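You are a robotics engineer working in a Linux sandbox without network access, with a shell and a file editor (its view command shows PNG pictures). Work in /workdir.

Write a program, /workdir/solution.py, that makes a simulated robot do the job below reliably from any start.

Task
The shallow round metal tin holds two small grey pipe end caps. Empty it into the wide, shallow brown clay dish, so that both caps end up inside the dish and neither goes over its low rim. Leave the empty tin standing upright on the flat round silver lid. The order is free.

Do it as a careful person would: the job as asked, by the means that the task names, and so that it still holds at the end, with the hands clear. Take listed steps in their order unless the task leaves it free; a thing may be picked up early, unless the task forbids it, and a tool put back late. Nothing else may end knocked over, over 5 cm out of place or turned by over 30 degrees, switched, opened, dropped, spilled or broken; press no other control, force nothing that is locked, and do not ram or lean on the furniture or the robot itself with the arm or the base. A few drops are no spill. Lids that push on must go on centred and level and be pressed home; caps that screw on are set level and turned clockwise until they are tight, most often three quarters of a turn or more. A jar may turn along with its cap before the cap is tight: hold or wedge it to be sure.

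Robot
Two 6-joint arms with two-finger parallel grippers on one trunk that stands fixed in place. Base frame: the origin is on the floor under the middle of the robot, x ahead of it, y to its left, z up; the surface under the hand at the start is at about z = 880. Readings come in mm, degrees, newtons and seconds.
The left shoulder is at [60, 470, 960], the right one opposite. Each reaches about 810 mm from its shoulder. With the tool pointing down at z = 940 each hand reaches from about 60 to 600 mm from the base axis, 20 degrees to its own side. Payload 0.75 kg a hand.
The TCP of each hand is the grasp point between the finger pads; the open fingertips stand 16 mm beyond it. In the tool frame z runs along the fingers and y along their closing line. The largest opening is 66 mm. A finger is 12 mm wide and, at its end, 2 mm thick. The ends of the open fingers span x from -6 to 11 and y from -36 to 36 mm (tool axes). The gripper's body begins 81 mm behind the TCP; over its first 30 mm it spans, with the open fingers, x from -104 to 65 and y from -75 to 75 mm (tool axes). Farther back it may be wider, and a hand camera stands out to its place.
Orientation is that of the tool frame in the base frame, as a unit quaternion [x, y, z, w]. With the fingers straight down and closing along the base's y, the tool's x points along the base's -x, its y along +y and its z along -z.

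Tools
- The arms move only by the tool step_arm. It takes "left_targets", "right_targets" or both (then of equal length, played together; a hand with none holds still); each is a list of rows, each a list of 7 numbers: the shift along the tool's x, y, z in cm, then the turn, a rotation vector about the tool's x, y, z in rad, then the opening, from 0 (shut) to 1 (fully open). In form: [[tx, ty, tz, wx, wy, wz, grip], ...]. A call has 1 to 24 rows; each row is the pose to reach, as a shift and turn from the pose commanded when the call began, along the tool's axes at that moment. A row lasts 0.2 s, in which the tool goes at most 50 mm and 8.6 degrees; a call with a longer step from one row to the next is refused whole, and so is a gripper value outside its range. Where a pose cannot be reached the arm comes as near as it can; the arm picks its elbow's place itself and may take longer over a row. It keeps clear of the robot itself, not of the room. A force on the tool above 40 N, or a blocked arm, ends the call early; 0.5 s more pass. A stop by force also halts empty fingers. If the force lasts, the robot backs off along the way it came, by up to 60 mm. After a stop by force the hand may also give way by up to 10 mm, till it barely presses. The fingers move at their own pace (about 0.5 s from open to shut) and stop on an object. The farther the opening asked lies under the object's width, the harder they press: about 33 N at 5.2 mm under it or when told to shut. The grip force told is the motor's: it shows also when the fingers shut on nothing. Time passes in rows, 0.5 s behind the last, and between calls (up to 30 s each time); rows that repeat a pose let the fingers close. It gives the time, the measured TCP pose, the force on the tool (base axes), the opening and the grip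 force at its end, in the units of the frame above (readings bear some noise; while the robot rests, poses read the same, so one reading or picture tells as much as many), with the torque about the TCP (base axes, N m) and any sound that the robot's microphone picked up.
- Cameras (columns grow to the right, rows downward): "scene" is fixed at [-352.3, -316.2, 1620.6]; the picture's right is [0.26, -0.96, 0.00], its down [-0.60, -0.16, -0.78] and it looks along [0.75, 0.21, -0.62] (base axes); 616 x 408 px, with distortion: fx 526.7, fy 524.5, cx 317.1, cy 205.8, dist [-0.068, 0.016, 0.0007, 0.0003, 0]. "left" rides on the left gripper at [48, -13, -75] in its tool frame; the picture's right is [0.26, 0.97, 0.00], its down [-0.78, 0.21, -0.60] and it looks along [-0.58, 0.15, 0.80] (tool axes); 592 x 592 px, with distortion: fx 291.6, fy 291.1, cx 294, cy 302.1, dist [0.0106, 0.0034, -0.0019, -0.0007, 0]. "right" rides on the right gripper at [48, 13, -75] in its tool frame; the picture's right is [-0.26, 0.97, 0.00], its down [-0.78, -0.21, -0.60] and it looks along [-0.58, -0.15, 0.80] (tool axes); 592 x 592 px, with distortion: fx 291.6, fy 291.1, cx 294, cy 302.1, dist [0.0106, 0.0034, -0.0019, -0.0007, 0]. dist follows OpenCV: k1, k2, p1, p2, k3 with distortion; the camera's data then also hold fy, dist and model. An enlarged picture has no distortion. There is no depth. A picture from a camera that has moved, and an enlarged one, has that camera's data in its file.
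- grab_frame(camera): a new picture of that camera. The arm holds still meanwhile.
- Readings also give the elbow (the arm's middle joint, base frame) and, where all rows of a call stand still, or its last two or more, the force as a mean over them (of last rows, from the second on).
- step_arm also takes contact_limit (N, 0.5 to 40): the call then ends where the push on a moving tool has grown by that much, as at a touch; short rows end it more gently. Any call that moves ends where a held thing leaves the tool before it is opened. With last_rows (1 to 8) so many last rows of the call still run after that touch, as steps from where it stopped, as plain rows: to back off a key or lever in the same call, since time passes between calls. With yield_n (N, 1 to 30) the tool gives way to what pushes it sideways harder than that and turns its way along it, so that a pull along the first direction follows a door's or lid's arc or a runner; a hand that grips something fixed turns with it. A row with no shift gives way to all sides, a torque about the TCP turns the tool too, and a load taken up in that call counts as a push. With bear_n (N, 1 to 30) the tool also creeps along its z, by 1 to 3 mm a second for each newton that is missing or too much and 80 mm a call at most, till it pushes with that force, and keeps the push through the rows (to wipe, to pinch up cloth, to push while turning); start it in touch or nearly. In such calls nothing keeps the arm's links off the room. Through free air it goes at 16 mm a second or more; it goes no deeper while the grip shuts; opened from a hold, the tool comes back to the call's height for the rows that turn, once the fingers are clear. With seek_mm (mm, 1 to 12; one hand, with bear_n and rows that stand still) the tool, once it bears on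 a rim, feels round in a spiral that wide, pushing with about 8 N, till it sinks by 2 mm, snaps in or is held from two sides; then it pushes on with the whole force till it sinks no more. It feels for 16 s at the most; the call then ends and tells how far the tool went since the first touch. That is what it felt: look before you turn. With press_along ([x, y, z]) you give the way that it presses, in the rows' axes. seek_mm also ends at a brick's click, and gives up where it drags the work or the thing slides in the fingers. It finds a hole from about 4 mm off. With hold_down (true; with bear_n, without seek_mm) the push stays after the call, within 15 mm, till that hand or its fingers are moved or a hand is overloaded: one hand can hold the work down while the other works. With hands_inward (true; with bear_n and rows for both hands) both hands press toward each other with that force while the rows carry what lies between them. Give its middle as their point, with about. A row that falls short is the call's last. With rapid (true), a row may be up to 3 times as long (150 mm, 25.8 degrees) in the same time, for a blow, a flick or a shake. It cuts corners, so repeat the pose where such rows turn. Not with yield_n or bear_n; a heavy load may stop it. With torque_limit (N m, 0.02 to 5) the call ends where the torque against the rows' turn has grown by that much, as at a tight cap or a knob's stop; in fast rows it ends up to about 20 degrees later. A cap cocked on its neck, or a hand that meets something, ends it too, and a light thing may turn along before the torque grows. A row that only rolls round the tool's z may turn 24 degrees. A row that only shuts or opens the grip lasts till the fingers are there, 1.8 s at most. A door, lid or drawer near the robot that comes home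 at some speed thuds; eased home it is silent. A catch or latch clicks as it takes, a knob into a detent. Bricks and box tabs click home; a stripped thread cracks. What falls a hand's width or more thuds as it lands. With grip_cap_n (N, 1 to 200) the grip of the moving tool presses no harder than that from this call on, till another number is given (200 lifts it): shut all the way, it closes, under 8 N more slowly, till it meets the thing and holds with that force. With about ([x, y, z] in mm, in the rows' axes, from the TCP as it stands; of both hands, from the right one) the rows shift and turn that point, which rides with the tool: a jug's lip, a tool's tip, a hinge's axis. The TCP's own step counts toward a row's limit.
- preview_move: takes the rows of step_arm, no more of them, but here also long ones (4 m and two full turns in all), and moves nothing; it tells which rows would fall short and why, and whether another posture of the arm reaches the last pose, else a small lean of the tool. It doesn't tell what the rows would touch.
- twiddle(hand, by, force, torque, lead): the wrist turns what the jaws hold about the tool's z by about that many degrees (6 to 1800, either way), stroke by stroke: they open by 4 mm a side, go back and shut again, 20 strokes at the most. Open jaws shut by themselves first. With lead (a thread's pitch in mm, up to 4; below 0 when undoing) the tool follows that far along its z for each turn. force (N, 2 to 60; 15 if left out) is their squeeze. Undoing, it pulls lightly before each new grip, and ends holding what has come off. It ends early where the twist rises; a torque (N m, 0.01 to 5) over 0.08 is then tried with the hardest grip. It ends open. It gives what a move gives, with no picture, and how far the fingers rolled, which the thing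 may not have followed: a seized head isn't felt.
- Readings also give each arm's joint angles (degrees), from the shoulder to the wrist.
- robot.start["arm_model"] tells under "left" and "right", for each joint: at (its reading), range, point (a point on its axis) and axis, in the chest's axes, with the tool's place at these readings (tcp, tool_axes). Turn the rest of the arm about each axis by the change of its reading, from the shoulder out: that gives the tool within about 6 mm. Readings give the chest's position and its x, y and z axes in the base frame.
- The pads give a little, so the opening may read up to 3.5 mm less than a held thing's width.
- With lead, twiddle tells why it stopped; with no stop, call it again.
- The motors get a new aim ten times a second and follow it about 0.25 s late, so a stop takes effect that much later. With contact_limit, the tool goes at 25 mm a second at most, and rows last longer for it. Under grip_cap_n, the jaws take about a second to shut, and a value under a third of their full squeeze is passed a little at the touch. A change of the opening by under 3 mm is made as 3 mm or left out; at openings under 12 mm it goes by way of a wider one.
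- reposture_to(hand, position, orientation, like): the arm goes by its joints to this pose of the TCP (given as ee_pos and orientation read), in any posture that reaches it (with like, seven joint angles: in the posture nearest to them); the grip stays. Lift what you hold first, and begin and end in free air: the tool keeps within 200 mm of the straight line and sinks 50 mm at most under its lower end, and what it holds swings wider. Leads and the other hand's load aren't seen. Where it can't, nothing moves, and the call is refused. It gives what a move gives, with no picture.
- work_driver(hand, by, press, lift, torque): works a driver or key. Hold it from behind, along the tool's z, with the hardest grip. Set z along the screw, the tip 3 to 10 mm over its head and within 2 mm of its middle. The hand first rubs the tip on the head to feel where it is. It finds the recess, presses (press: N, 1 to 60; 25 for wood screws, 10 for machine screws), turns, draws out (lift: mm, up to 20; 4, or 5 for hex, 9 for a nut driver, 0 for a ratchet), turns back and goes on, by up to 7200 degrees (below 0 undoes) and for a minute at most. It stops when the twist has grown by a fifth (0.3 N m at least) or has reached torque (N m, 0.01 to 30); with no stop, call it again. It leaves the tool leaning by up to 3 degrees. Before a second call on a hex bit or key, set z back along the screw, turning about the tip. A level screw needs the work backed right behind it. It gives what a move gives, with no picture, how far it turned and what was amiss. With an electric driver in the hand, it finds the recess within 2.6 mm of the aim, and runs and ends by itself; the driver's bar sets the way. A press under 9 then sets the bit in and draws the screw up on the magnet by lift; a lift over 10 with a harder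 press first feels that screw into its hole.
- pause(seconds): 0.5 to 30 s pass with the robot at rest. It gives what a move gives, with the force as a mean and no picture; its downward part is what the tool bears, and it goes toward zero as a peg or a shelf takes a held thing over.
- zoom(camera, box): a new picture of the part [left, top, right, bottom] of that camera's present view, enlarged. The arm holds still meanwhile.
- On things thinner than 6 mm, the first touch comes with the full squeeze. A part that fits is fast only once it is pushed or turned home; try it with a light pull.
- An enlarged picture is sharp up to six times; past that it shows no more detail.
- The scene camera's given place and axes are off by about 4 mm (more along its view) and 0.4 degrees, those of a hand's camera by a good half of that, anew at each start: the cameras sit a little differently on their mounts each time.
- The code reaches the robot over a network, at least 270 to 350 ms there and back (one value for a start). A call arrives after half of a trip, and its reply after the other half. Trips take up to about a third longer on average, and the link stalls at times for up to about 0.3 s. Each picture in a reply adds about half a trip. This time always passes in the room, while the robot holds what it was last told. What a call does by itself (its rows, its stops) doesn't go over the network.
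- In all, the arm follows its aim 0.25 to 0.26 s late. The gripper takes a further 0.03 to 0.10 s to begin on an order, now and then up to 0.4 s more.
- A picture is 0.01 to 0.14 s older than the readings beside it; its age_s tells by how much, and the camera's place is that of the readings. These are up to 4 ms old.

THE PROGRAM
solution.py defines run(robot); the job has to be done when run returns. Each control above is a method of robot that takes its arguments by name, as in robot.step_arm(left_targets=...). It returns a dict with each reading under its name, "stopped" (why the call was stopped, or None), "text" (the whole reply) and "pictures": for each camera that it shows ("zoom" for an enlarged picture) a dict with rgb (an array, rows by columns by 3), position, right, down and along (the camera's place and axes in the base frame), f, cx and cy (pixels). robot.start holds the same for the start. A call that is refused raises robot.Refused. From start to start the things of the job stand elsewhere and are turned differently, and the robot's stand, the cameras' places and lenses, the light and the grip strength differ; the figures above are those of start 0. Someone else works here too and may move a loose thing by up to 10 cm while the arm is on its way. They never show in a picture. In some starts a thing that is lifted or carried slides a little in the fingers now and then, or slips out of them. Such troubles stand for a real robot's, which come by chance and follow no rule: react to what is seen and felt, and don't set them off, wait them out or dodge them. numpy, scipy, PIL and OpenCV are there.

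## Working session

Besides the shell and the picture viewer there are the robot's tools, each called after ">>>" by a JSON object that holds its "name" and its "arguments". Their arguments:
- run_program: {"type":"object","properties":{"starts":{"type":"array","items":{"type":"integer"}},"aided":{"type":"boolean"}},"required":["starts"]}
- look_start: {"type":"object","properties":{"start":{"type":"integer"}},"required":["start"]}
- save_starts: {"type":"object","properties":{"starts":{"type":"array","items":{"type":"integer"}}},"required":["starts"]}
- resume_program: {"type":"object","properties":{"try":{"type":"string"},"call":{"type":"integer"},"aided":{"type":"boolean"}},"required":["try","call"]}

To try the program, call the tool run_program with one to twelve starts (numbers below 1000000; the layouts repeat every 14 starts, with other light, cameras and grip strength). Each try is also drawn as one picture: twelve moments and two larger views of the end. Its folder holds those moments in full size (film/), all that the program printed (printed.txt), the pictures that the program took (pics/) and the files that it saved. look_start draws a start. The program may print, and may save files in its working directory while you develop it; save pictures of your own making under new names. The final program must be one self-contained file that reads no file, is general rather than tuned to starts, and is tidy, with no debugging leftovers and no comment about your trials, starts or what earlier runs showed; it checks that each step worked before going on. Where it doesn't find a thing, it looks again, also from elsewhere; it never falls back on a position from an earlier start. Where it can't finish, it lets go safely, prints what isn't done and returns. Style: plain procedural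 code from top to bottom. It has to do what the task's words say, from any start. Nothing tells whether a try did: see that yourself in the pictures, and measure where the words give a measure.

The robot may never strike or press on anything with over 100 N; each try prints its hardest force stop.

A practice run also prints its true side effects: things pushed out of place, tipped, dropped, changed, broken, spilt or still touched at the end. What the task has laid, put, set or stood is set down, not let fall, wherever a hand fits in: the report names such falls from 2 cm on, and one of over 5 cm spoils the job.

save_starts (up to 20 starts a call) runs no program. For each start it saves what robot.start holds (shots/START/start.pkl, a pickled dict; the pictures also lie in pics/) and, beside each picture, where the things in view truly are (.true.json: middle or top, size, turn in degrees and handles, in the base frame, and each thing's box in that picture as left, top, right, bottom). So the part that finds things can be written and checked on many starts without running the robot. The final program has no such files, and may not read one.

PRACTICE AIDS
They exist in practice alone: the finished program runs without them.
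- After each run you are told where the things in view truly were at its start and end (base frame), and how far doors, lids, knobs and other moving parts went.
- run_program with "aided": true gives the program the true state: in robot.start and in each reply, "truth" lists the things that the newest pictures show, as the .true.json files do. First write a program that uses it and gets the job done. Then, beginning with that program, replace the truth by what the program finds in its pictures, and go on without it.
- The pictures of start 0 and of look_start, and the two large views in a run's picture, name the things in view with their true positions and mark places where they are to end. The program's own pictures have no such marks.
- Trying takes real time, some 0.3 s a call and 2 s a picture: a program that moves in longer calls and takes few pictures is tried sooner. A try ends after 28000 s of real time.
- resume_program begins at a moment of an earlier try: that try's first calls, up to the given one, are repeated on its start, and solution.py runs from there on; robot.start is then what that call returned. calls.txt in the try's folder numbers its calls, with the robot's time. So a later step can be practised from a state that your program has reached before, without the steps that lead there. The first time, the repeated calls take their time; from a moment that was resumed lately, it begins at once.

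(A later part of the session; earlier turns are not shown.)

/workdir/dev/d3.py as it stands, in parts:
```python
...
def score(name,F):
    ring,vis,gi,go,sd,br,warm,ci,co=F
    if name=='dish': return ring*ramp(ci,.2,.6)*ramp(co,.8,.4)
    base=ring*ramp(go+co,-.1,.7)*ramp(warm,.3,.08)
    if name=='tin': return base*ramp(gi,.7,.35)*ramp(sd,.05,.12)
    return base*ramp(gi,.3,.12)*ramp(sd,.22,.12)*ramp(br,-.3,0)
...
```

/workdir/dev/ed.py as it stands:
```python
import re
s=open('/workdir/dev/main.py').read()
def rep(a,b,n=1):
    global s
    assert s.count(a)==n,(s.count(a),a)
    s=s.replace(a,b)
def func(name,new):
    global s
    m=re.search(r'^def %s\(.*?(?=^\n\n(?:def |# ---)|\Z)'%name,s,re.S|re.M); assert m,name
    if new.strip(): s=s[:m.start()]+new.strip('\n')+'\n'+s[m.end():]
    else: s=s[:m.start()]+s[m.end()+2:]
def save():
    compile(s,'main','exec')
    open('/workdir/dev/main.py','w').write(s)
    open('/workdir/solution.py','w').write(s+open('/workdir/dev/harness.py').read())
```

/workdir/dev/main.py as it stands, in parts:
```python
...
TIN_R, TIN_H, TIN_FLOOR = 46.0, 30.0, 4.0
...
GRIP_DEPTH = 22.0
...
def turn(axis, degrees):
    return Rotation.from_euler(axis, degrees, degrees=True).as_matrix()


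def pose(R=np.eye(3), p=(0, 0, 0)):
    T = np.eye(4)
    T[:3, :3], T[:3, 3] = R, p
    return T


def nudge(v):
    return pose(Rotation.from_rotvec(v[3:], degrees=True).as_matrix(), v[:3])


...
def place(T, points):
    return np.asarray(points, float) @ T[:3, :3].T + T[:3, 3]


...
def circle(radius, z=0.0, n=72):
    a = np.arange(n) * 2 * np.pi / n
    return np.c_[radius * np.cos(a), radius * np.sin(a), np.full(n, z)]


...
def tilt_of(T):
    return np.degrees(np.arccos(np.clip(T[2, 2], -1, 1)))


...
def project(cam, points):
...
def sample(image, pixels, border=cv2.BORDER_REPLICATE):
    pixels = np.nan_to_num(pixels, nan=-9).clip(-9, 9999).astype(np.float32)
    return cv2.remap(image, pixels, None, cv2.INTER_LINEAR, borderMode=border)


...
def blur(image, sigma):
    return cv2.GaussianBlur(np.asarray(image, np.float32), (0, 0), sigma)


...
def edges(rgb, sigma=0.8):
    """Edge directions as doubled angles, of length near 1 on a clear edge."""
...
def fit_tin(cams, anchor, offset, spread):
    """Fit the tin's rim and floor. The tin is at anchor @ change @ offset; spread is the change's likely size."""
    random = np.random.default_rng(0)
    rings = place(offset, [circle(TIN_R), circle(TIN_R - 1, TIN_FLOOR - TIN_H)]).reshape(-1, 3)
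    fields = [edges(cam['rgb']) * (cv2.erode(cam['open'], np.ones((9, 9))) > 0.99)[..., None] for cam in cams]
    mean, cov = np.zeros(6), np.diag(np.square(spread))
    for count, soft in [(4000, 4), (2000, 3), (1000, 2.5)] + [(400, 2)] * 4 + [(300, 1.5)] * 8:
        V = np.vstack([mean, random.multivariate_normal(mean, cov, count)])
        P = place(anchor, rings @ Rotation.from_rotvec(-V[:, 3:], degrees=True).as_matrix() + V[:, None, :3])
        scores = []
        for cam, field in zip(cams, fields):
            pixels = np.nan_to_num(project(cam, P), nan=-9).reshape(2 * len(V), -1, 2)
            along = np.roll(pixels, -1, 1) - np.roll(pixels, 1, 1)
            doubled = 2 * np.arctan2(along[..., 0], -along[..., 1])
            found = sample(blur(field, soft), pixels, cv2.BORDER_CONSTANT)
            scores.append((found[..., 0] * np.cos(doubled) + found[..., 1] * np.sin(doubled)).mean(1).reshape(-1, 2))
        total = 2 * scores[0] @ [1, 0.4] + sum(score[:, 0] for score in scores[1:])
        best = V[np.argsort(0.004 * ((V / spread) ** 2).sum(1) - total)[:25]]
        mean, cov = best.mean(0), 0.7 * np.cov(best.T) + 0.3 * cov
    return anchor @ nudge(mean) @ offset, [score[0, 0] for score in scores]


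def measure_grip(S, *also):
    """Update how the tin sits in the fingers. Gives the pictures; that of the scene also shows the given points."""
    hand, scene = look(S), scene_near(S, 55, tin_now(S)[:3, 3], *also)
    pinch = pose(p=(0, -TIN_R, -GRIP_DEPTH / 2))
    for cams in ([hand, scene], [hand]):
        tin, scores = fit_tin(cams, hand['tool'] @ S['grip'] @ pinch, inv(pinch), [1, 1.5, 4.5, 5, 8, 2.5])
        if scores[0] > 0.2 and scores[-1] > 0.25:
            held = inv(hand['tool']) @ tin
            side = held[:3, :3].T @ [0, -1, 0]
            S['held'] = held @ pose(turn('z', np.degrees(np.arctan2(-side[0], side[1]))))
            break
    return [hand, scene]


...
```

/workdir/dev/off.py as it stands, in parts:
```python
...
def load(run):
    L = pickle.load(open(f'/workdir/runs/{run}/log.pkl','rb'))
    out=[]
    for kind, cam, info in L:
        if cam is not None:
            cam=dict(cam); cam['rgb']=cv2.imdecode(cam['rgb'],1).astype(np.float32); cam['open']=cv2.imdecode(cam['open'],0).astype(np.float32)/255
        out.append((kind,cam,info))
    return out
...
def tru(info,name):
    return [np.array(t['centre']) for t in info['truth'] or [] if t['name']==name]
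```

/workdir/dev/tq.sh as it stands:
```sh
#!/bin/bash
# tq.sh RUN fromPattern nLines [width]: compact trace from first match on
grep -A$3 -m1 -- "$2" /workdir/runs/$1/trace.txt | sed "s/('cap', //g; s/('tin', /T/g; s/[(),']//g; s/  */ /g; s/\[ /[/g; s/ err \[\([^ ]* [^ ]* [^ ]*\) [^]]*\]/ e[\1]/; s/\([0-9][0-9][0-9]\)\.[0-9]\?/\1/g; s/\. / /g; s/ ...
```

```bash
cd /workdir && dev/tq.sh 028_start66 "== pour" 45 135; for r in 46 73 70 71; do echo; echo $r; grep -E "held|rim " runs/028_start$r/trace.txt | sed "s/('tin', /T/g; s/[(),']//g; s/  */ /g" | cut -c1-120; done
```

```text
== pour t 41.5
 look #8 True [[465 -152 934] 3 [461 -194 933] 3 T[462 -173 935] 3]
 rim [0.22 0.7] mid [457 -165 934] tilt 2.6 [T[462 -172 936] 3]
 held [2.7 -0.8 3 3 0.4 -0 ]
 find dish 2 [456 -303 917 ] 1.43 next 0.21 moved 1 [dish [460 -310 898] 0]
 move c23 t46 [421 -192 948] e[0.4 0.1 -0.6] op 3.0 Fz -10.4
 move c24 t51 [477 -226 967] e[-0.7 1.7 -0.1] op 2.4 Fz 2.0
 look #10 True [[483 -296 947] 17 [472 -277 948] 17 T[501 -271 958] 17]
 rim [0.2 0.63] mid [496 -264 955] tilt 14.1 [T[501 -271 958] 17]
 held [2.3 -0.2 -2.2 -0.9 -10.8 -0.1]
 find dish 2 [456 -302 917 ] 1.04 next 0.22 moved 1 [dish [460 -310 898] 0]
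 SETBACK in pour the tin has turned in the fingers
== recover t 50.8
 move c27 t55 [477 -226 968] e[-0.8 0.2 0.2] op 2.4 Fz -0.3
 stance 2 lean 4
== set_down t 55.3
 move c28 t61 [446 -84.9 956] e[2.1 -2.4 -2.1] op 2.4 Fz -8.2
 move c29 t63 [445 -83.2 936] e[1.1 -0.7 2.9] op 2.4 Fz 6.9
 look #13 True [[483 -31.0 928] 3 [484 -53.0 927] 3 T[453 -45.0 931] 3]
 rim [0.17 0.26] mid [449 -39.1 929] tilt 3.1 [T[453 -45.0 930] 3]
 rim [0.21] mid [448 -36.4 930] tilt 6.8 [T[453 -45.0 930] 3]
 held [2.3 -0.2 -2.2 -0.9 -10.8 -0.1]
 move c32 t68 [443 -82.1 917] e[-0.7 0.4 -4.1] op 2.4 Fz 4.4
 move c33 t70 [444 -82 919] e[-0.2 0.5 -2.2] op 2.4 Fz -8.0
 move c34 t71 [444 -81.8 923] e[0.1 0.6 1.4] op 2.4 Fz -2.3
 move c35 t72 [444 -82.2 919] e[0.3 0.3 2.1] op 2.4 Fz 4.0
 move c36 t74 [444 -82.2 917] e[0.5 0.3 2.8] op 2.4 Fz 5.6
 move c37 t75 [444 -82.4 914] e[-0.2 0.1 2.7] op 2.4 Fz 5.1
 move c38 t76 [444 -82.1 913 ] e[0.3 0.3 4.3] op 2.4 Fz 6.7
 move c39 t77 [444 -82 909] e[0.1 0.5 4] op 2.4 Fz 7.1
 move c40 t79 [444 -82 907] e[0.4 0.5 4.7] op 2.4 Fz 7.5
 move c42 t83 [446 -83.1 986] e[1 -0.8 -0] op 33.6 Fz -9.0
== take_stock t 83.4
== seek t 83.4
 stance -3 lean 37
 move c43 t86 [403 -54 1035] e[-0.8 0.5 -0] op 66.0 Fz 4.7
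 look #16 True [[481 -30.0 897] 0 [482 -51.0 897] 0 T[451 -43.0 899] 0]
 rim [0.89 0.89] mid [446 -35.8 897] tilt 1.6 [T[451 -43.0 899] 0]
 rim [0.89 0.89] mid [446 -35.9 897] tilt 1.5 [T[451 -43.0 899] 0]
 rim [0.89 0.89] mid [446 -36 898] tilt 1.2 [T[451 -43.0 899] 0]
 find_fallen_tin True
 find lid 1 [413 -154 884 ] 0.16 next 0.14 NONE [lid [452 -45.0 882] 0]
== seek t 86.1
 stance -38 lean 37
 move c46 t96 [410 -288 1039] e[-1.6 2.7 4.5] op 66.0 Fz 1.8
 look #19 True [[481 -30.0 897] 0 [482 -51.0 897] 0 T[451 -43.0 899] 0]

46
 rim [0.22 0.7] mid [ 468.3 -169.5 936.7] tilt 2.0 [T[461.0 -172.0 937.0] 2]
 held [ 3.4 -2.2 4.7 2.2 0.3 -0. ]
 rim [0.22 0.18] mid [ 506.3 -274.3 957.9] tilt 23.9 [T[498.0 -277.0 958.0] 23]
 rim [0.22] mid [ 507.2 -273.9 955.8] tilt 22.3 [T[498.0 -277.0 958.0] 23]
 held [ 3.4 -2.2 4.7 2.2 0.3 -0. ]
 rim [0.22 0.18] mid [ 508.3 -275.1 959.2] tilt 31.2 [T[500.0 -276.0 961.0] 29]
 rim [0.43] mid [ 521.8 -268.2 940.9] tilt 40.8 [T[500.0 -276.0 961.0] 29]
 held [ 6. 0.9 -18.9 -3.2 10.3 0.3]
 rim [0.18 0.64] mid [389.6 -91. 991.3] tilt 21.6 [T[382.0 -91.0 993.0] 21]
 rim [0.34] mid [393.5 -86.7 971.7] tilt 14.8 [T[382.0 -91.0 993.0] 21]
 held [ 5.6 1. -16.7 -6.9 -2.7 -0.2]
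 rim [0.17 0.67] mid [454.3 -49.2 940.3] tilt 11.3 [T[447.0 -51.0 941.0] 11]
 rim [0.32] mid [453.2 -48. 924.4] tilt 3.5 [T[447.0 -51.0 941.0] 11]
 held [ 5.2 0.7 -14.1 -9.6 -1.6 -0.1]
 rim [0.79 0.83] mid [455.9 -44.1 898.1] tilt 1.4 [T[448.0 -46.0 899.0] 0]
 rim [0.79 0.83] mid [455.9 -44.1 898.1] tilt 1.4 [T[448.0 -46.0 899.0] 0]
 rim [0.78 0.83] mid [455.9 -44.1 898.2] tilt 1.4 [T[448.0 -46.0 899.0] 0]

73
 rim [0.2 0.61] mid [ 487. -161.9 936.3] tilt 3.0 [T[480.0 -164.0 936.0] 4]
 held [ 4.5 -1.8 3.8 3.2 0.8 -0. ]
 rim [0.25 0.39] mid [ 565.7 -274.3 959.1] tilt 25.6 [T[558.0 -275.0 962.0] 24]
 held [ 6.2 0.1 0.4 3.1 1.7 -0. ]
 rim [0.24 0.41] mid [ 558.7 -271. 963. ] tilt 28.1 [T[552.0 -273.0 964.0] 27]
 held [ 5. -1.3 2.8 3.7 -0.1 0. ]
 rim [0.2 0.6] mid [407.3 -90.3 968.6] tilt 13.0 [T[401.0 -91.0 970.0] 11]
 rim [0.33] mid [406.2 -91.2 954.7] tilt 16.4 [T[401.0 -91.0 970.0] 11]
 held [ 3.2 0.7 -13.8 -12.9 -0.4 -0. ]
 rim [0.21 0.58] mid [482.7 -64.9 938.6] tilt 16.1 [T[476.0 -67.0 939.0] 16]
 held [ 1.5 -0.9 0. 0.4 -9.5 0. ]
 rim [0.87 0.72] mid [480.2 -63.8 897.5] tilt 1.6 [T[474.0 -66.0 899.0] 0]
 rim [0.86 0.72] mid [480.2 -63.7 897.6] tilt 1.7 [T[474.0 -66.0 899.0] 0]
 rim [0.86 0.72] mid [480.2 -63.7 897.7] tilt 1.7 [T[474.0 -66.0 899.0] 0]

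70
 rim [0.27 0.58] mid [ 363.5 -144. 937.3] tilt 4.5 [T[364.0 -158.0 937.0] 2]
 held [ 0.3 -2.2 2.6 -3.7 2.4 0.1]
 rim [0.32 0.22] mid [ 451.7 -255. 956.5] tilt 20.4 [T[453.0 -273.0 955.0] 21]
 rim [0.35] mid [ 456.6 -261.4 947.9] tilt 26.0 [T[453.0 -273.0 955.0] 21]
 held [ 3.9 2.6 -7.6 1.1 3.3 -0. ]
 rim [0.32 0.28] mid [ 449. -249. 967.1] tilt 29.2 [T[447.0 -262.0 972.0] 25]
 held [ 2.8 1.7 -4. -1.5 2.1 0. ]
 rim [0.27 0.56] mid [ 312. -104.6 975.7] tilt 5.0 [T[311.0 -116.0 979.0] 3]
 held [-0.6 -3.3 -0.2 -1.9 -2.1 -0. ]
 rim [0.3 0.62] mid [375.6 -54.8 922.1] tilt 1.4 [T[374.0 -67.0 924.0] 1]
 held [-0.2 -2.1 -1.9 -1.4 -1.8 -0. ]
 rim [0.85 0.74] mid [375.1 -52.1 896.6] tilt 3.3 [T[374.0 -64.0 899.0] 0]
 rim [0.85 0.74] mid [375.1 -52.1 896.7] tilt 3.4 [T[374.0 -64.0 899.0] 0]
 rim [0.84 0.74] mid [375. -52.1 896.8] tilt 3.5 [T[374.0 -64.0 899.0] 0]

71
 rim [0.22 0.78] mid [ 568.1 -166.1 936.5] tilt 4.5 [T[564.0 -172.0 938.0] 5]
 held [ 4.1 -2. 2.6 4.6 -1.4 0.1]
 rim [0.24 0.63] mid [ 611.4 -275.8 958.1] tilt 25.4 [T[607.0 -281.0 960.0] 25]
 held [ 5.3 -2.4 2.7 5. -1.1 0. ]
 rim [0.24 0.64] mid [ 610.9 -275.4 960.6] tilt 29.7 [T[606.0 -280.0 962.0] 29]
 held [ 5.2 -2.2 3.4 4.3 -0.8 0. ]
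 rim [0.22 0.53] mid [480.1 -91.7 968.7] tilt 3.3 [T[476.0 -96.0 966.0] 1]
 held [ 4.7 -2.6 4.7 4.7 2.1 -0.1]
 rim [0.19 0.49] mid [548.4 -54.5 910.8] tilt 2.5 [T[545.0 -61.0 912.0] 4]
 rim [0.2] mid [548.9 -53.4 909. ] tilt 1.5 [T[545.0 -61.0 912.0] 4]
 held [ 4.7 -2.6 4.7 4.7 2.1 -0.1]
 rim [0.8 0.8] mid [549. -56.3 897.5] tilt 1.2 [T[545.0 -62.0 899.0] 0]
 rim [0.79 0.8] mid [549. -56.3 897.6] tilt 1.2 [T[545.0 -62.0 899.0] 0]
 rim [0.77 0.79] mid [549. -56.7 899. ] tilt 1.1 [T[545.0 -62.0 899.0] 0]
```

```bash
cd /workdir && cat dev/v4.py; cat dev/off.py; cat dev/v3.py; grep -n "look #" runs/028_start46/trace.txt | cut -c1-30
```

```text
import sys
exec(open('/workdir/dev/off.py').read())
ims=[]
for a in sys.argv[2:]:
    run,i=a.split(':'); L=load(run); c=L[int(i)][1]
    if L[int(i)][0]=='look': ims.append(c['rgb'])
    else:
        ys,xs=np.nonzero(c['open']>0.5); a=c['rgb'][ys.min():ys.max(),xs.min():xs.max()]; k=592/max(a.shape[:2]); ims.append(cv2.resize(a,None,fx=k,fy=k,interpolation=cv2.INTER_AREA))
sheet(ims,min(4,len(ims)),'/tmp/v.png',float(sys.argv[1]))
import pickle, sys, os, glob, json
import numpy as np, cv2
exec(open('/workdir/dev/main.py').read(), globals())
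np.set_printoptions(precision=2, suppress=True, linewidth=200)
def load(run):
    L = pickle.load(open(f'/workdir/runs/{run}/log.pkl','rb'))
    out=[]
    for kind, cam, info in L:
        if cam is not None:
            cam=dict(cam); cam['rgb']=cv2.imdecode(cam['rgb'],1).astype(np.float32); cam['open']=cv2.imdecode(cam['open'],0).astype(np.float32)/255
        out.append((kind,cam,info))
    return out
def u8(a):
    a=np.asarray(a)
    if a.dtype==bool: a=a*255
    a=np.clip(a,0,255).astype(np.uint8)
    return np.dstack([a]*3) if a.ndim==2 else a
def top(a):  # x ahead -> up, y left -> left
    return np.ascontiguousarray(np.transpose(u8(a),(1,0,2))[::-1,::-1])
def sheet(ims, cols, out, scale=1):
    ims=[u8(i) for i in ims]
    if scale!=1: ims=[cv2.resize(i,None,fx=scale,fy=scale,interpolation=cv2.INTER_AREA if scale<1 else cv2.INTER_LINEAR) for i in ims]
    h=max(i.shape[0] for i in ims); w=max(i.shape[1] for i in ims)
    W=np.zeros((h*((len(ims)+cols-1)//cols),w*cols,3),np.uint8)
    for k,i in enumerate(ims): W[(k//cols)*h:(k//cols)*h+i.shape[0],(k%cols)*w:(k%cols)*w+i.shape[1]]=i
    cv2.imwrite(out,W[...,::-1])
def tru(info,name):
    return [np.array(t['centre']) for t in info['truth'] or [] if t['name']==name]
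import sys
exec(open('/workdir/dev/off.py').read())
L=load(sys.argv[1]); ims=[]
ids=[i for i,l in enumerate(L) if l[0]=='look' and l[2]['held'] is not None][:int(sys.argv[2])]
for i in ids:
    c=L[i][1]; after=next((l[2]['held'] for l in L[i+2:] if l[0]!='stance'),None)
    print(i,c['located'],[(t['centre'],t.get('tilt')) for t in L[i][2]['truth'] if t['name']=='pad tin'])
    for cam in (c,L[i+1][1]):
        im=np.ascontiguousarray(u8(cam['rgb']))
        for H,col in ((L[i][2]['held'],(255,0,0)),(after,(0,255,0))):
            if H is None: continue
            P=project(cam,place(c['tool']@H,np.r_[circle(TIN_R,0,36),circle(TIN_R-1,TIN_FLOOR-TIN_H,36)]))
            for p in P[np.isfinite(P).all(1)]: cv2.circle(im,(int(p[0]),int(p[1])),1,col,-1)
        m=np.nanmean(P,0).astype(int); h=170 if cam is c else 110
        im=cv2.getRectSubPix(im,(2*h,2*h),(float(m[0]),float(m[1])))
        ims.append(cv2.resize(im,(330,330)))
sheet(ims[::2]+ims[1::2],len(ids),'/tmp/v.png')
2:  look #1 True [('cap', [460
8:  look #2 True [('cap', [460
13:  look #4 True [('cap', [46
21:  look #6 True [('cap', [46
25:  look #7 True [('cap', [46
31:  look #8 True [('cap', [46
37:  look #10 True [('cap', [4
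46:  look #12 True [('cap', [4
53:  look #15 True [('cap', [4
62:  look #18 True [('cap', [4
81:  look #21 True [('cap', [4
90:  look #24 True [('cap', [4
96:  look #26 True [('cap', [4
```

```bash
cd /workdir && python3 dev/v3.py 028_start46 5
```

```text
8 True [([461.0, -172.0, 936.0], 2)]
10 True [([498.0, -276.0, 958.0], 23)]
12 True [([499.0, -276.0, 961.0], 29)]
15 True [([382.0, -91.0, 992.0], 21)]
18 True [([447.0, -51.0, 941.0], 11)]
```

View /tmp/v.png

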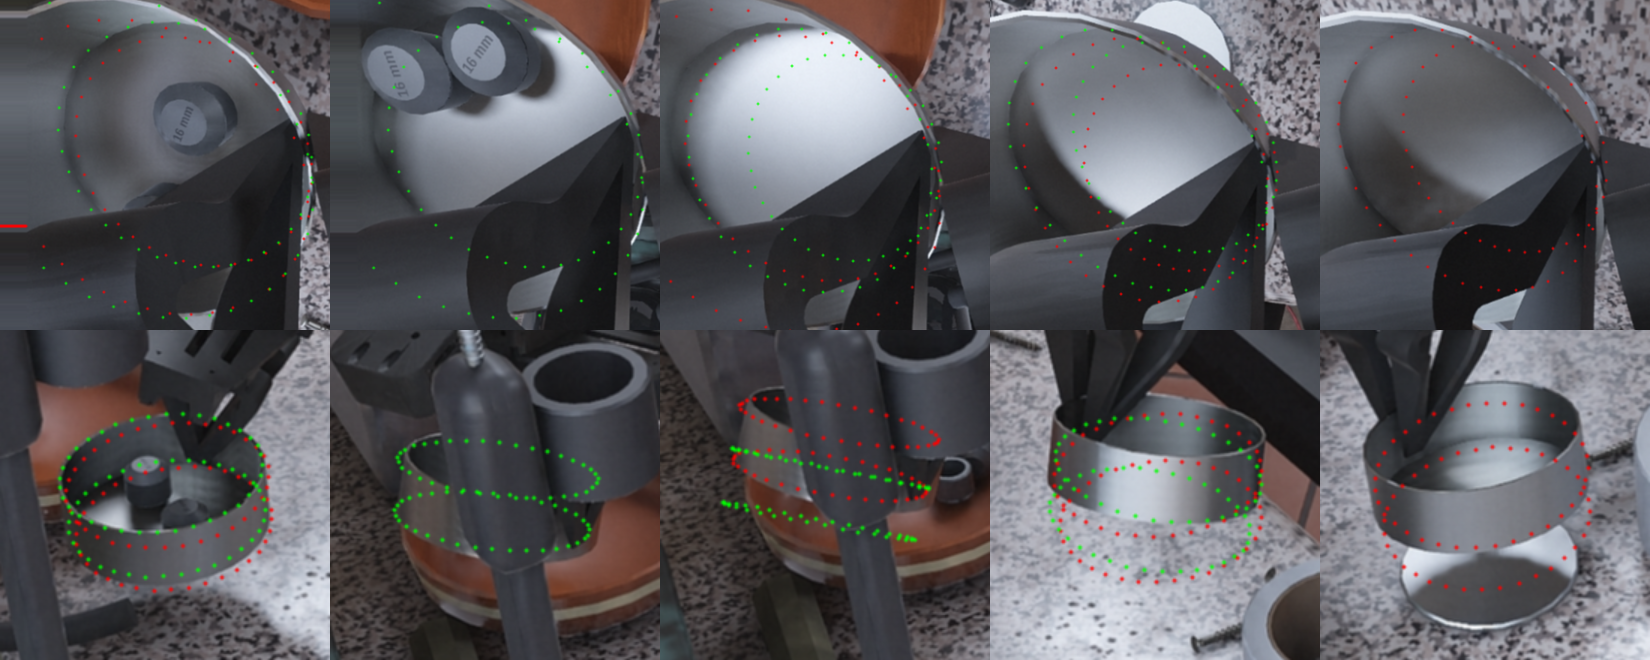

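```bash
cd /workdir && cat > dev/g1.py <<'EOF'
import sys
exec(open('/workdir/dev/off.py').read())
def samples(runs):
    out=[]
    for run in runs:
        L=load(run)
        # map frame offset from first lifted-free estimate
        first=next(l for l in L if l[0]=='look' and l[2]['held'] is not None)
        t0=[l for l in L if l[0]=='look' and l[2]['truth'] and tru(l[2],'pad tin')][0]
        off=first[2]['at']['tin']-(0,0,15)-tru(t0[2],'pad tin')[0]
        for i,l in enumerate(L):
            if l[0]=='look' and l[2]['held'] is not None and L[i+1][0]=='scene':
                t=[t for t in l[2]['truth'] if t['name']=='pad tin']
                if t: out.append((run,i,l[1],L[i+1][1],l[2]['held'],np.array(t[0]['centre'])+off,t[0]))
    return out
if __name__=='__main__':
    s=samples(['028_start46']); print(s[3][6])
EOF
python3 dev/g1.py
```

```text
{'name': 'pad tin', 'centre': [382.0, -91.0, 992.0], 'size': [94.0, 94.0, 30.0], 'yaw': -34.0, 'tilt': 21, 'foot_top_z': [956.0, 1029.0]}
```

```bash
cd /workdir && cat > dev/g1.py <<'EOF'
import sys
exec(open('/workdir/dev/off.py').read())
def samples(runs):
    out=[]
    for run in runs:
        L=load(run)
        first=next(l for l in L if l[0]=='look' and l[2]['held'] is not None)
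        t0=[l for l in L if l[0]=='look' and l[2]['truth'] and tru(l[2],'pad tin')][0]
        off=first[2]['at']['tin']-(0,0,15)-tru(t0[2],'pad tin')[0]
        grip=None
        for i,l in enumerate(L):
            if l[0]=='look' and l[2]['held'] is None: grip=None
            if l[0]=='look' and l[2]['held'] is not None and L[i+1][0]=='scene':
                if grip is None: grip=l[2]['held']
                t=[t for t in l[2]['truth'] if t['name']=='pad tin']
                if t: out.append((run,i,l[1],L[i+1][1],grip,np.array(t[0]['centre'])+off,t[0]['tilt']))
    return out
def fit2(cams, anchor, offset, spread, weights, prior=0.004, floor_r=TIN_R-1, seed=0):
    random = np.random.default_rng(seed)
    rings = place(offset, [circle(TIN_R), circle(floor_r, TIN_FLOOR - TIN_H)]).reshape(-1, 3)
    fields = [edges(cam['rgb']) * (cv2.erode(cam['open'], np.ones((9, 9))) > 0.99)[..., None] for cam in cams]
    mean, cov = np.zeros(6), np.diag(np.square(spread))
    for count, soft in [(4000, 4), (2000, 3), (1000, 2.5)] + [(400, 2)] * 4 + [(300, 1.5)] * 8:
        V = np.vstack([mean, random.multivariate_normal(mean, cov, count)])
        P = place(anchor, rings @ Rotation.from_rotvec(-V[:, 3:], degrees=True).as_matrix() + V[:, None, :3])
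        scores = []
        for cam, field in zip(cams, fields):
            pixels = np.nan_to_num(project(cam, P), nan=-9).reshape(2 * len(V), -1, 2)
            along = np.roll(pixels, -1, 1) - np.roll(pixels, 1, 1)
            doubled = 2 * np.arctan2(along[..., 0], -along[..., 1])
            found = sample(blur(field, soft), pixels, cv2.BORDER_CONSTANT)
            scores.append((found[..., 0] * np.cos(doubled) + found[..., 1] * np.sin(doubled)).mean(1).reshape(-1, 2))
        total = sum(s @ w for s,w in zip(scores,weights))
        best = V[np.argsort(prior * ((V / spread) ** 2).sum(1) - total)[:25]]
        mean, cov = best.mean(0), 0.7 * np.cov(best.T) + 0.3 * cov
    return anchor @ nudge(mean) @ offset, [score[0] for score in scores], mean
pinch = pose(p=(0, -TIN_R, -GRIP_DEPTH / 2))
if __name__=='__main__':
    S=samples(['028_start%d'%k for k in (46,73,74,70,71,66)])
    sp=[1, 1.5, 4.5, 5, 8, 2.5]
    for run,i,h,sc,grip,c,t in S:
        line='%s:%2d t%2d'%(run[-2:],i,t)
        for cams,w,pr in (([h,sc],[[2,.8],[1,0]],.004),([h,sc],[[2,2],[1,0]],.004),([h],[[2,2]],.01)):
            T,s,m=fit2(cams,h['tool']@grip@pinch,inv(pinch),sp,w,pr)
            e=place(T,[0,0,-15])-c
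            line+=' | xy%4.1f z%5.1f t%+3.0f %s'%(norm(e[:2]),e[2],tilt_of(T)-t,' '.join('%02.0f'%(100*x) for x in np.r_[s[0],[q[0] for q in s[1:]]]))
        print(line,flush=True)
EOF
time python3 dev/g1.py
```

```text
46: 8 t 2 | xy 0.6 z  0.7 t +0 22 30 70 | xy 0.4 z  1.0 t -1 22 31 69 | xy 2.5 z -3.4 t +1 24 37
46:10 t23 | xy 1.0 z -0.1 t +1 22 29 18 | xy 1.0 z -0.2 t +1 22 29 18 | xy 1.0 z -0.4 t +0 22 29
46:12 t29 | xy 2.3 z -1.8 t +2 22 32 18 | xy 3.0 z -4.7 t +6 21 45 01 | xy 2.4 z -3.2 t +6 22 45
46:15 t21 | xy 2.6 z -0.7 t +1 18 30 64 | xy 2.9 z -0.6 t +1 17 32 62 | xy 2.5 z -1.8 t +2 18 33
46:18 t11 | xy 1.4 z -1.0 t +1 17 27 65 | xy 1.7 z -1.0 t +1 17 29 63 | xy 2.7 z -0.0 t +1 17 32
73: 8 t 4 | xy 0.7 z  1.3 t -1 20 29 61 | xy 0.7 z  1.3 t -1 20 30 59 | xy 0.9 z  1.9 t -1 21 30
73:10 t24 | xy 2.2 z -2.9 t +2 25 31 39 | xy 2.3 z -3.1 t +2 25 32 39 | xy 2.2 z -3.4 t +1 25 32
73:12 t27 | xy 1.4 z  0.0 t +1 24 29 41 | xy 0.8 z  1.6 t +9 23 39 25 | xy 0.8 z  1.6 t +9 23 39
73:15 t11 | xy 1.7 z -1.4 t +2 20 29 60 | xy 1.8 z -1.5 t +2 20 30 59 | xy 1.5 z -2.4 t +3 20 31
73:18 t16 | xy 0.4 z -0.4 t +0 21 22 58 | xy 2.2 z -1.4 t +1 19 30 55 | xy 3.3 z  0.8 t +0 19 32
74: 8 t 2 | xy 1.4 z  0.2 t -0 25 25 61 | xy 1.8 z  0.5 t +0 25 27 60 | xy 4.1 z -5.7 t +0 26 34
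74:10 t24 | xy 1.6 z -3.0 t +3 26 30 46 | xy 1.8 z -3.5 t +3 26 32 45 | xy 2.0 z -4.3 t +1 26 33
74:12 t23 | xy 2.0 z  2.5 t -1 24 29 47 | xy 2.4 z  1.5 t -0 24 33 38 | xy 4.6 z -2.4 t+12 20 37
74:15 t 1 | xy 1.4 z -1.1 t -1 23 23 63 | xy 0.1 z -2.3 t +3 22 28 59 | xy 0.3 z -2.5 t +3 22 28
74:18 t 1 | xy 1.5 z -2.1 t -0 23 23 59 | xy 1.5 z -2.1 t -0 23 23 59 | xy 1.7 z -2.4 t -0 23 23
70: 8 t 2 | xy 1.2 z  0.4 t +3 27 19 58 | xy 1.8 z -0.2 t +2 25 23 56 | xy 4.5 z -6.8 t +1 28 26
70:10 t21 | xy 4.2 z  1.5 t -1 32 24 22 | xy 4.2 z  1.3 t -0 31 25 21 | xy 4.0 z -6.3 t +4 33 30
70:12 t25 | xy 2.7 z -3.9 t +4 32 23 28 | xy 3.8 z -4.9 t +4 30 27 28 | xy 2.8 z -2.1 t+14 26 34
70:15 t 3 | xy 3.0 z -3.3 t +2 27 24 56 | xy 3.2 z -3.3 t +2 25 27 59 | xy 1.2 z -6.4 t -1 31 22
70:18 t 1 | xy 2.1 z -1.9 t +0 31 24 62 | xy 2.1 z -1.8 t +0 30 25 62 | xy 0.6 z -4.1 t +2 32 27
71: 8 t 5 | xy 0.4 z -0.5 t -1 22 33 78 | xy 0.5 z -0.7 t -1 22 35 77 | xy 0.8 z -1.8 t -0 23 35
71:10 t25 | xy 1.1 z -0.9 t +0 24 29 63 | xy 1.3 z -0.6 t +0 24 30 62 | xy 2.3 z -3.8 t +1 25 33
71:12 t29 | xy 1.9 z -0.4 t +1 24 33 64 | xy 0.6 z -1.1 t +1 24 37 60 | xy 2.3 z -1.4 t +7 24 43
71:15 t 1 | xy 2.1 z  2.7 t +2 22 25 53 | xy 1.3 z  2.0 t +1 22 30 50 | xy 0.7 z  0.6 t +1 22 32
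71:18 t 4 | xy 0.6 z -1.2 t -1 19 27 49 | xy 0.7 z -1.3 t -1 19 28 49 | xy 0.8 z -1.7 t -2 19 28
66: 8 t 3 | xy 0.9 z -0.8 t -0 22 20 70 | xy 0.6 z  0.3 t -1 21 21 70 | xy 2.7 z-20.1 t +4 29 25
66:10 t17 | xy 0.4 z -2.9 t -3 20 17 63 | xy 0.4 z -2.8 t -3 20 18 63 | xy 3.8 z  8.5 t+11 20 20
66:13 t 3 | xy 1.6 z -1.6 t +0 17 18 26 | xy 2.4 z -0.2 t -0 15 21 26 | xy 3.5 z  7.8 t+15 19 18
66:24 t 1 | xy 1.7 z -1.9 t +3 21 08 63 | xy 1.7 z -2.5 t +5 20 14 59 | xy 1.2 z -4.6 t +7 21 17
66:26 t23 | xy 0.9 z -3.2 t -1 24 14 62 | xy 0.8 z -3.5 t -3 22 17 61 | xy 3.0 z  8.6 t+11 21 21
66:28 t29 | xy 1.0 z  0.3 t +1 25 16 61 | xy 2.0 z  0.8 t +5 23 21 57 | xy 1.9 z  1.2 t +7 25 22
66:31 t 1 | xy 0.8 z  1.6 t +0 24 20 39 | xy 3.1 z  3.8 t +2 20 31 40 | xy 3.1 z  4.1 t +2 20 30
66:34 t 0 | xy 3.1 z-16.8 t+14 34 11 13 | xy 3.0 z  1.9 t +3 21 26 10 | xy 1.2 z -0.0 t +2 24 18
real	1m16.493s
user	1m16.009s
sys	0m1.789s
```

```bash
cd /workdir && cat > dev/g2.py <<'EOF'
__name__='x'
exec(open('/workdir/dev/g1.py').read())
S=samples(['028_start%d'%k for k in (46,73,74,70,71,66)])
sp=[1, 1.5, 4.5, 5, 8, 2.5]
for w,pr,spr in (([[2,.8],[1,0]],.004,sp),([[2,1.2],[1,0]],.004,sp),([[2,1.2],[1,0]],.01,sp),([[2,.8],[1,0]],.012,sp),([[2,1.2],[1.5,0]],.008,sp)):
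    E=[]
    for run,i,h,sc,grip,c,t in S:
        T,s,m=fit2([h,sc],h['tool']@grip@pinch,inv(pinch),spr,w,pr)
        e=place(T,[0,0,-15])-c
        E.append([norm(e[:2]),abs(e[2]),abs(tilt_of(T)-t),s[0][0],s[1][0]])
    E=np.array(E); print(w,pr,'mean',E[:,:3].mean(0),'max',E[:,:3].max(0),'2nd',np.sort(E[:,:3],0)[-2],'last',E[-1],flush=True)
EOF
time python3 dev/g2.py; python3 dev/v4.py 0.8 028_start66:34 028_start66:35 028_start66:13 028_start66:14
```

```text
[[2, 0.8], [1, 0]] 0.004 mean [1.57 1.96 1.61] max [ 4.21 16.8  14.13] 2nd [3.12 3.94 4.23] last [ 3.12 16.8  14.13  0.34  0.13]
[[2, 1.2], [1, 0]] 0.004 mean [1.71 2.09 1.75] max [ 4.27 17.34 13.87] 2nd [3.16 4.35 5.06] last [ 3.05 17.34 13.87  0.34  0.13]
[[2, 1.2], [1, 0]] 0.01 mean [1.48 1.49 1.48] max [2.95 3.99 4.99] 2nd [2.78 3.29 4.09] last [1.38 0.39 2.46 0.25 0.09]
[[2, 0.8], [1, 0]] 0.012 mean [1.26 1.34 1.45] max [2.52 3.6  8.05] 2nd [2.51 3.4  3.02] last [1.25 0.16 2.52 0.25 0.09]
[[2, 1.2], [1.5, 0]] 0.008 mean [1.71 1.88 1.62] max [ 6.2  14.09 13.41] 2nd [4.08 3.89 4.1 ] last [ 6.2  14.09 13.41  0.28  0.23]
real	3m13.204s
user	3m9.439s
sys	0m5.820s
```

View /tmp/v.png

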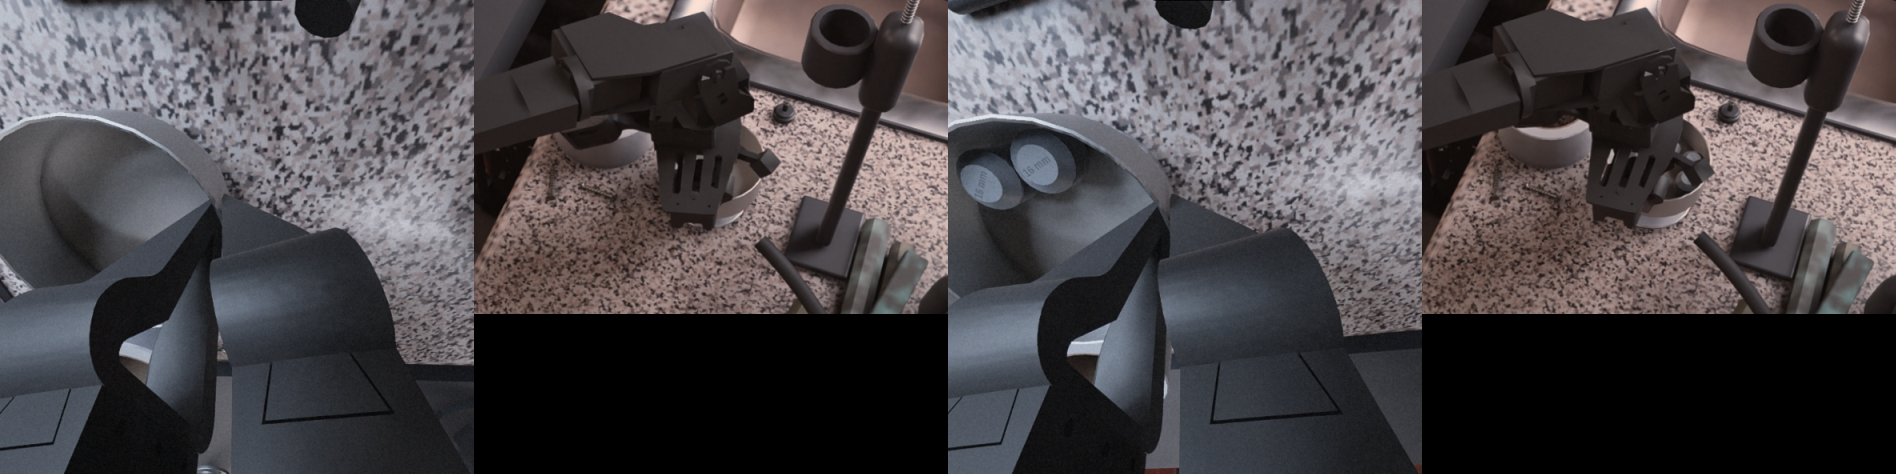

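```bash
cd /workdir && cat > /tmp/e.py <<'EOF'
exec(open('/workdir/dev/ed.py').read())
rep("total = 2 * scores[0] @ [1, 0.4] + sum(", "total = scores[0] @ [2, 1.2] + sum(")
rep("np.argsort(0.004 * ((V / spread)", "np.argsort(0.01 * ((V / spread)")
rep("""    for cams in ([hand, scene], [hand]):
        tin, scores = fit_tin(cams, hand['tool'] @ S['grip'] @ pinch, inv(pinch), [1, 1.5, 4.5, 5, 8, 2.5])
        if scores[0] > 0.2 and scores[-1] > 0.25:
            held = inv(hand['tool']) @ tin
            side = held[:3, :3].T @ [0, -1, 0]
            S['held'] = held @ pose(turn('z', np.degrees(np.arctan2(-side[0], side[1]))))
            break
""", """    tin, scores = fit_tin([hand, scene], hand['tool'] @ S['grip'] @ pinch, inv(pinch), [1, 1.5, 4.5, 5, 8, 2.5])
    if scores[0] > 0.12:
        held = inv(hand['tool']) @ tin
        side = held[:3, :3].T @ [0, -1, 0]
        S['held'] = held @ pose(turn('z', np.degrees(np.arctan2(-side[0], side[1]))))
""")
save()
EOF
python3 /tmp/e.py && awk 'length>120' dev/main.py; grep -n "def measure_grip" -A14 dev/main.py; dev/tq.sh 028_start66 "== stand_on_lid" 40 135
```

```text
700:def measure_grip(S, *also):
701-    """Update how the tin sits in the fingers. Gives the pictures; that of the scene also shows the given points."""
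702-    hand, scene = look(S), scene_near(S, 55, tin_now(S)[:3, 3], *also)
703-    pinch = pose(p=(0, -TIN_R, -GRIP_DEPTH / 2))
704-    tin, scores = fit_tin([hand, scene], hand['tool'] @ S['grip'] @ pinch, inv(pinch), [1, 1.5, 4.5, 5, 8, 2.5])
705-    if scores[0] > 0.12:
706-        held = inv(hand['tool']) @ tin
707-        side = held[:3, :3].T @ [0, -1, 0]
708-        S['held'] = held @ pose(turn('z', np.degrees(np.arctan2(-side[0], side[1]))))
709-    return [hand, scene]
710-
711-
712-def hide_tin(cam, tin):
713-    """A picture without the pixels of the tin at that pose."""
714-    outline = project(cam, place(tin, np.r_[circle(TIN_R + 3), circle(TIN_R + 3, -TIN_H)]))
== stand_on_lid t 148
 stance 12 lean 7
 move c74 t160 [387 -118 981 ] e[3.5 -0.7 -0.2] op 2.4 Fz -2.8
 look #31 True [[489 -353 895] 90 [511 -323 895] 90 T[388 -80.0 968] 1]
 rim [0.24 0.39] mid [383 -74.1 969] tilt 1.1 [T[388 -80.0 968] 1]
 held [2.1 -0.8 -4.8 -1.1 -9 -0.1]
 find lid 2 [446 -37.2 884 ] 1.78 next 0.15 moved 1 [lid [452 -45.0 882] 0]
 stance 12 lean 6
== set_down t 159
 move c77 t165 [450 -80.6 960] e[-0.8 0.5 -0.5] op 2.4 Fz -8.1
 move c78 t167 [452 -80.5 936] e[1.1 0.7 0.5] op 2.4 Fz 7.9
 look #34 True [[489 -353 895] 90 [511 -323 895] 90 T[453 -42.0 923] 0]
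 rim [0.29 0.22] mid [442 -37.8 908] tilt 13.7 [T[453 -42.0 922] 0]
 rim [0.26] mid [447 -33.3 921] tilt 4.0 [T[453 -42.0 922] 0]
 held [3.2 1.5 -6.1 -0.6 -4.5 -0 ]
 move c81 t173 [450 -84.3 916] e[-1 -0.7 -9] op 2.4 Fz 0.5
 move c82 t174 [451 -83.1 924] e[0.3 0.5 -0.8] op 2.4 Fz -9.6
 move c83 t176 [451 -82.7 922] e[-0.2 0.9 1.2] op 2.4 Fz 4.4
 move c84 t177 [451 -82.8 919] e[-0.2 0.8 1] op 2.4 Fz 5.7
 move c85 t178 [451 -83.3 916] e[-0.3 0.3 1.1] op 2.4 Fz 7.0
 move c86 t180 [451 -83.2 914] e[0.2 0.4 2.1] op 2.4 Fz 6.7
 move c87 t181 [451 -83.1 912] e[0.4 0.5 3.2] op 2.7 Fz 7.9
 move c89 t186 [450 -83.2 992] e[-0.7 -0.3 2.4] op 33.6 Fz -8.6
== recover t 185
== take_stock t 185
== seek t 185
 stance -3 lean 37
 move c90 t189 [402 -55.6 1033] e[-1 -1.5 -1.5] op 65.4 Fz 4.3
 look #37 True [[489 -353 895] 90 [511 -323 895] 90 T[453 -45.0 899] 0]
 rim [0.88 0.89] mid [447 -37.3 897] tilt 0.6 [T[453 -45.0 899] 0]
 rim [0.88 0.89] mid [447 -37.4 897] tilt 0.6 [T[453 -45.0 899] 0]
 rim [0.87 0.88] mid [447 -37.7 898] tilt 0.4 [T[453 -45.0 899] 0]
 find_fallen_tin True
 find lid 1 [490 -15.7 884 ] 0.13 next 0.12 NONE [lid [452 -45.0 882] 0]
== seek t 188
 stance -38 lean 37
 move c93 t201 [409 -290 1040] e[-1.9 1 5] op 65.4 Fz 2.0
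 look #40 True [[489 -353 895] 90 [511 -323 895] 90 T[453 -45.0 899] 0]
 find dish 1 [455 -304 917 ] 1.52 next 0.18 moved 1 [dish [460 -310 898] 0]
 caps_in_dish 2
 find lid 1 [456 -49.2 884 ] 0.19 next 0.10 NONE [lid [452 -45.0 882] 0]
```

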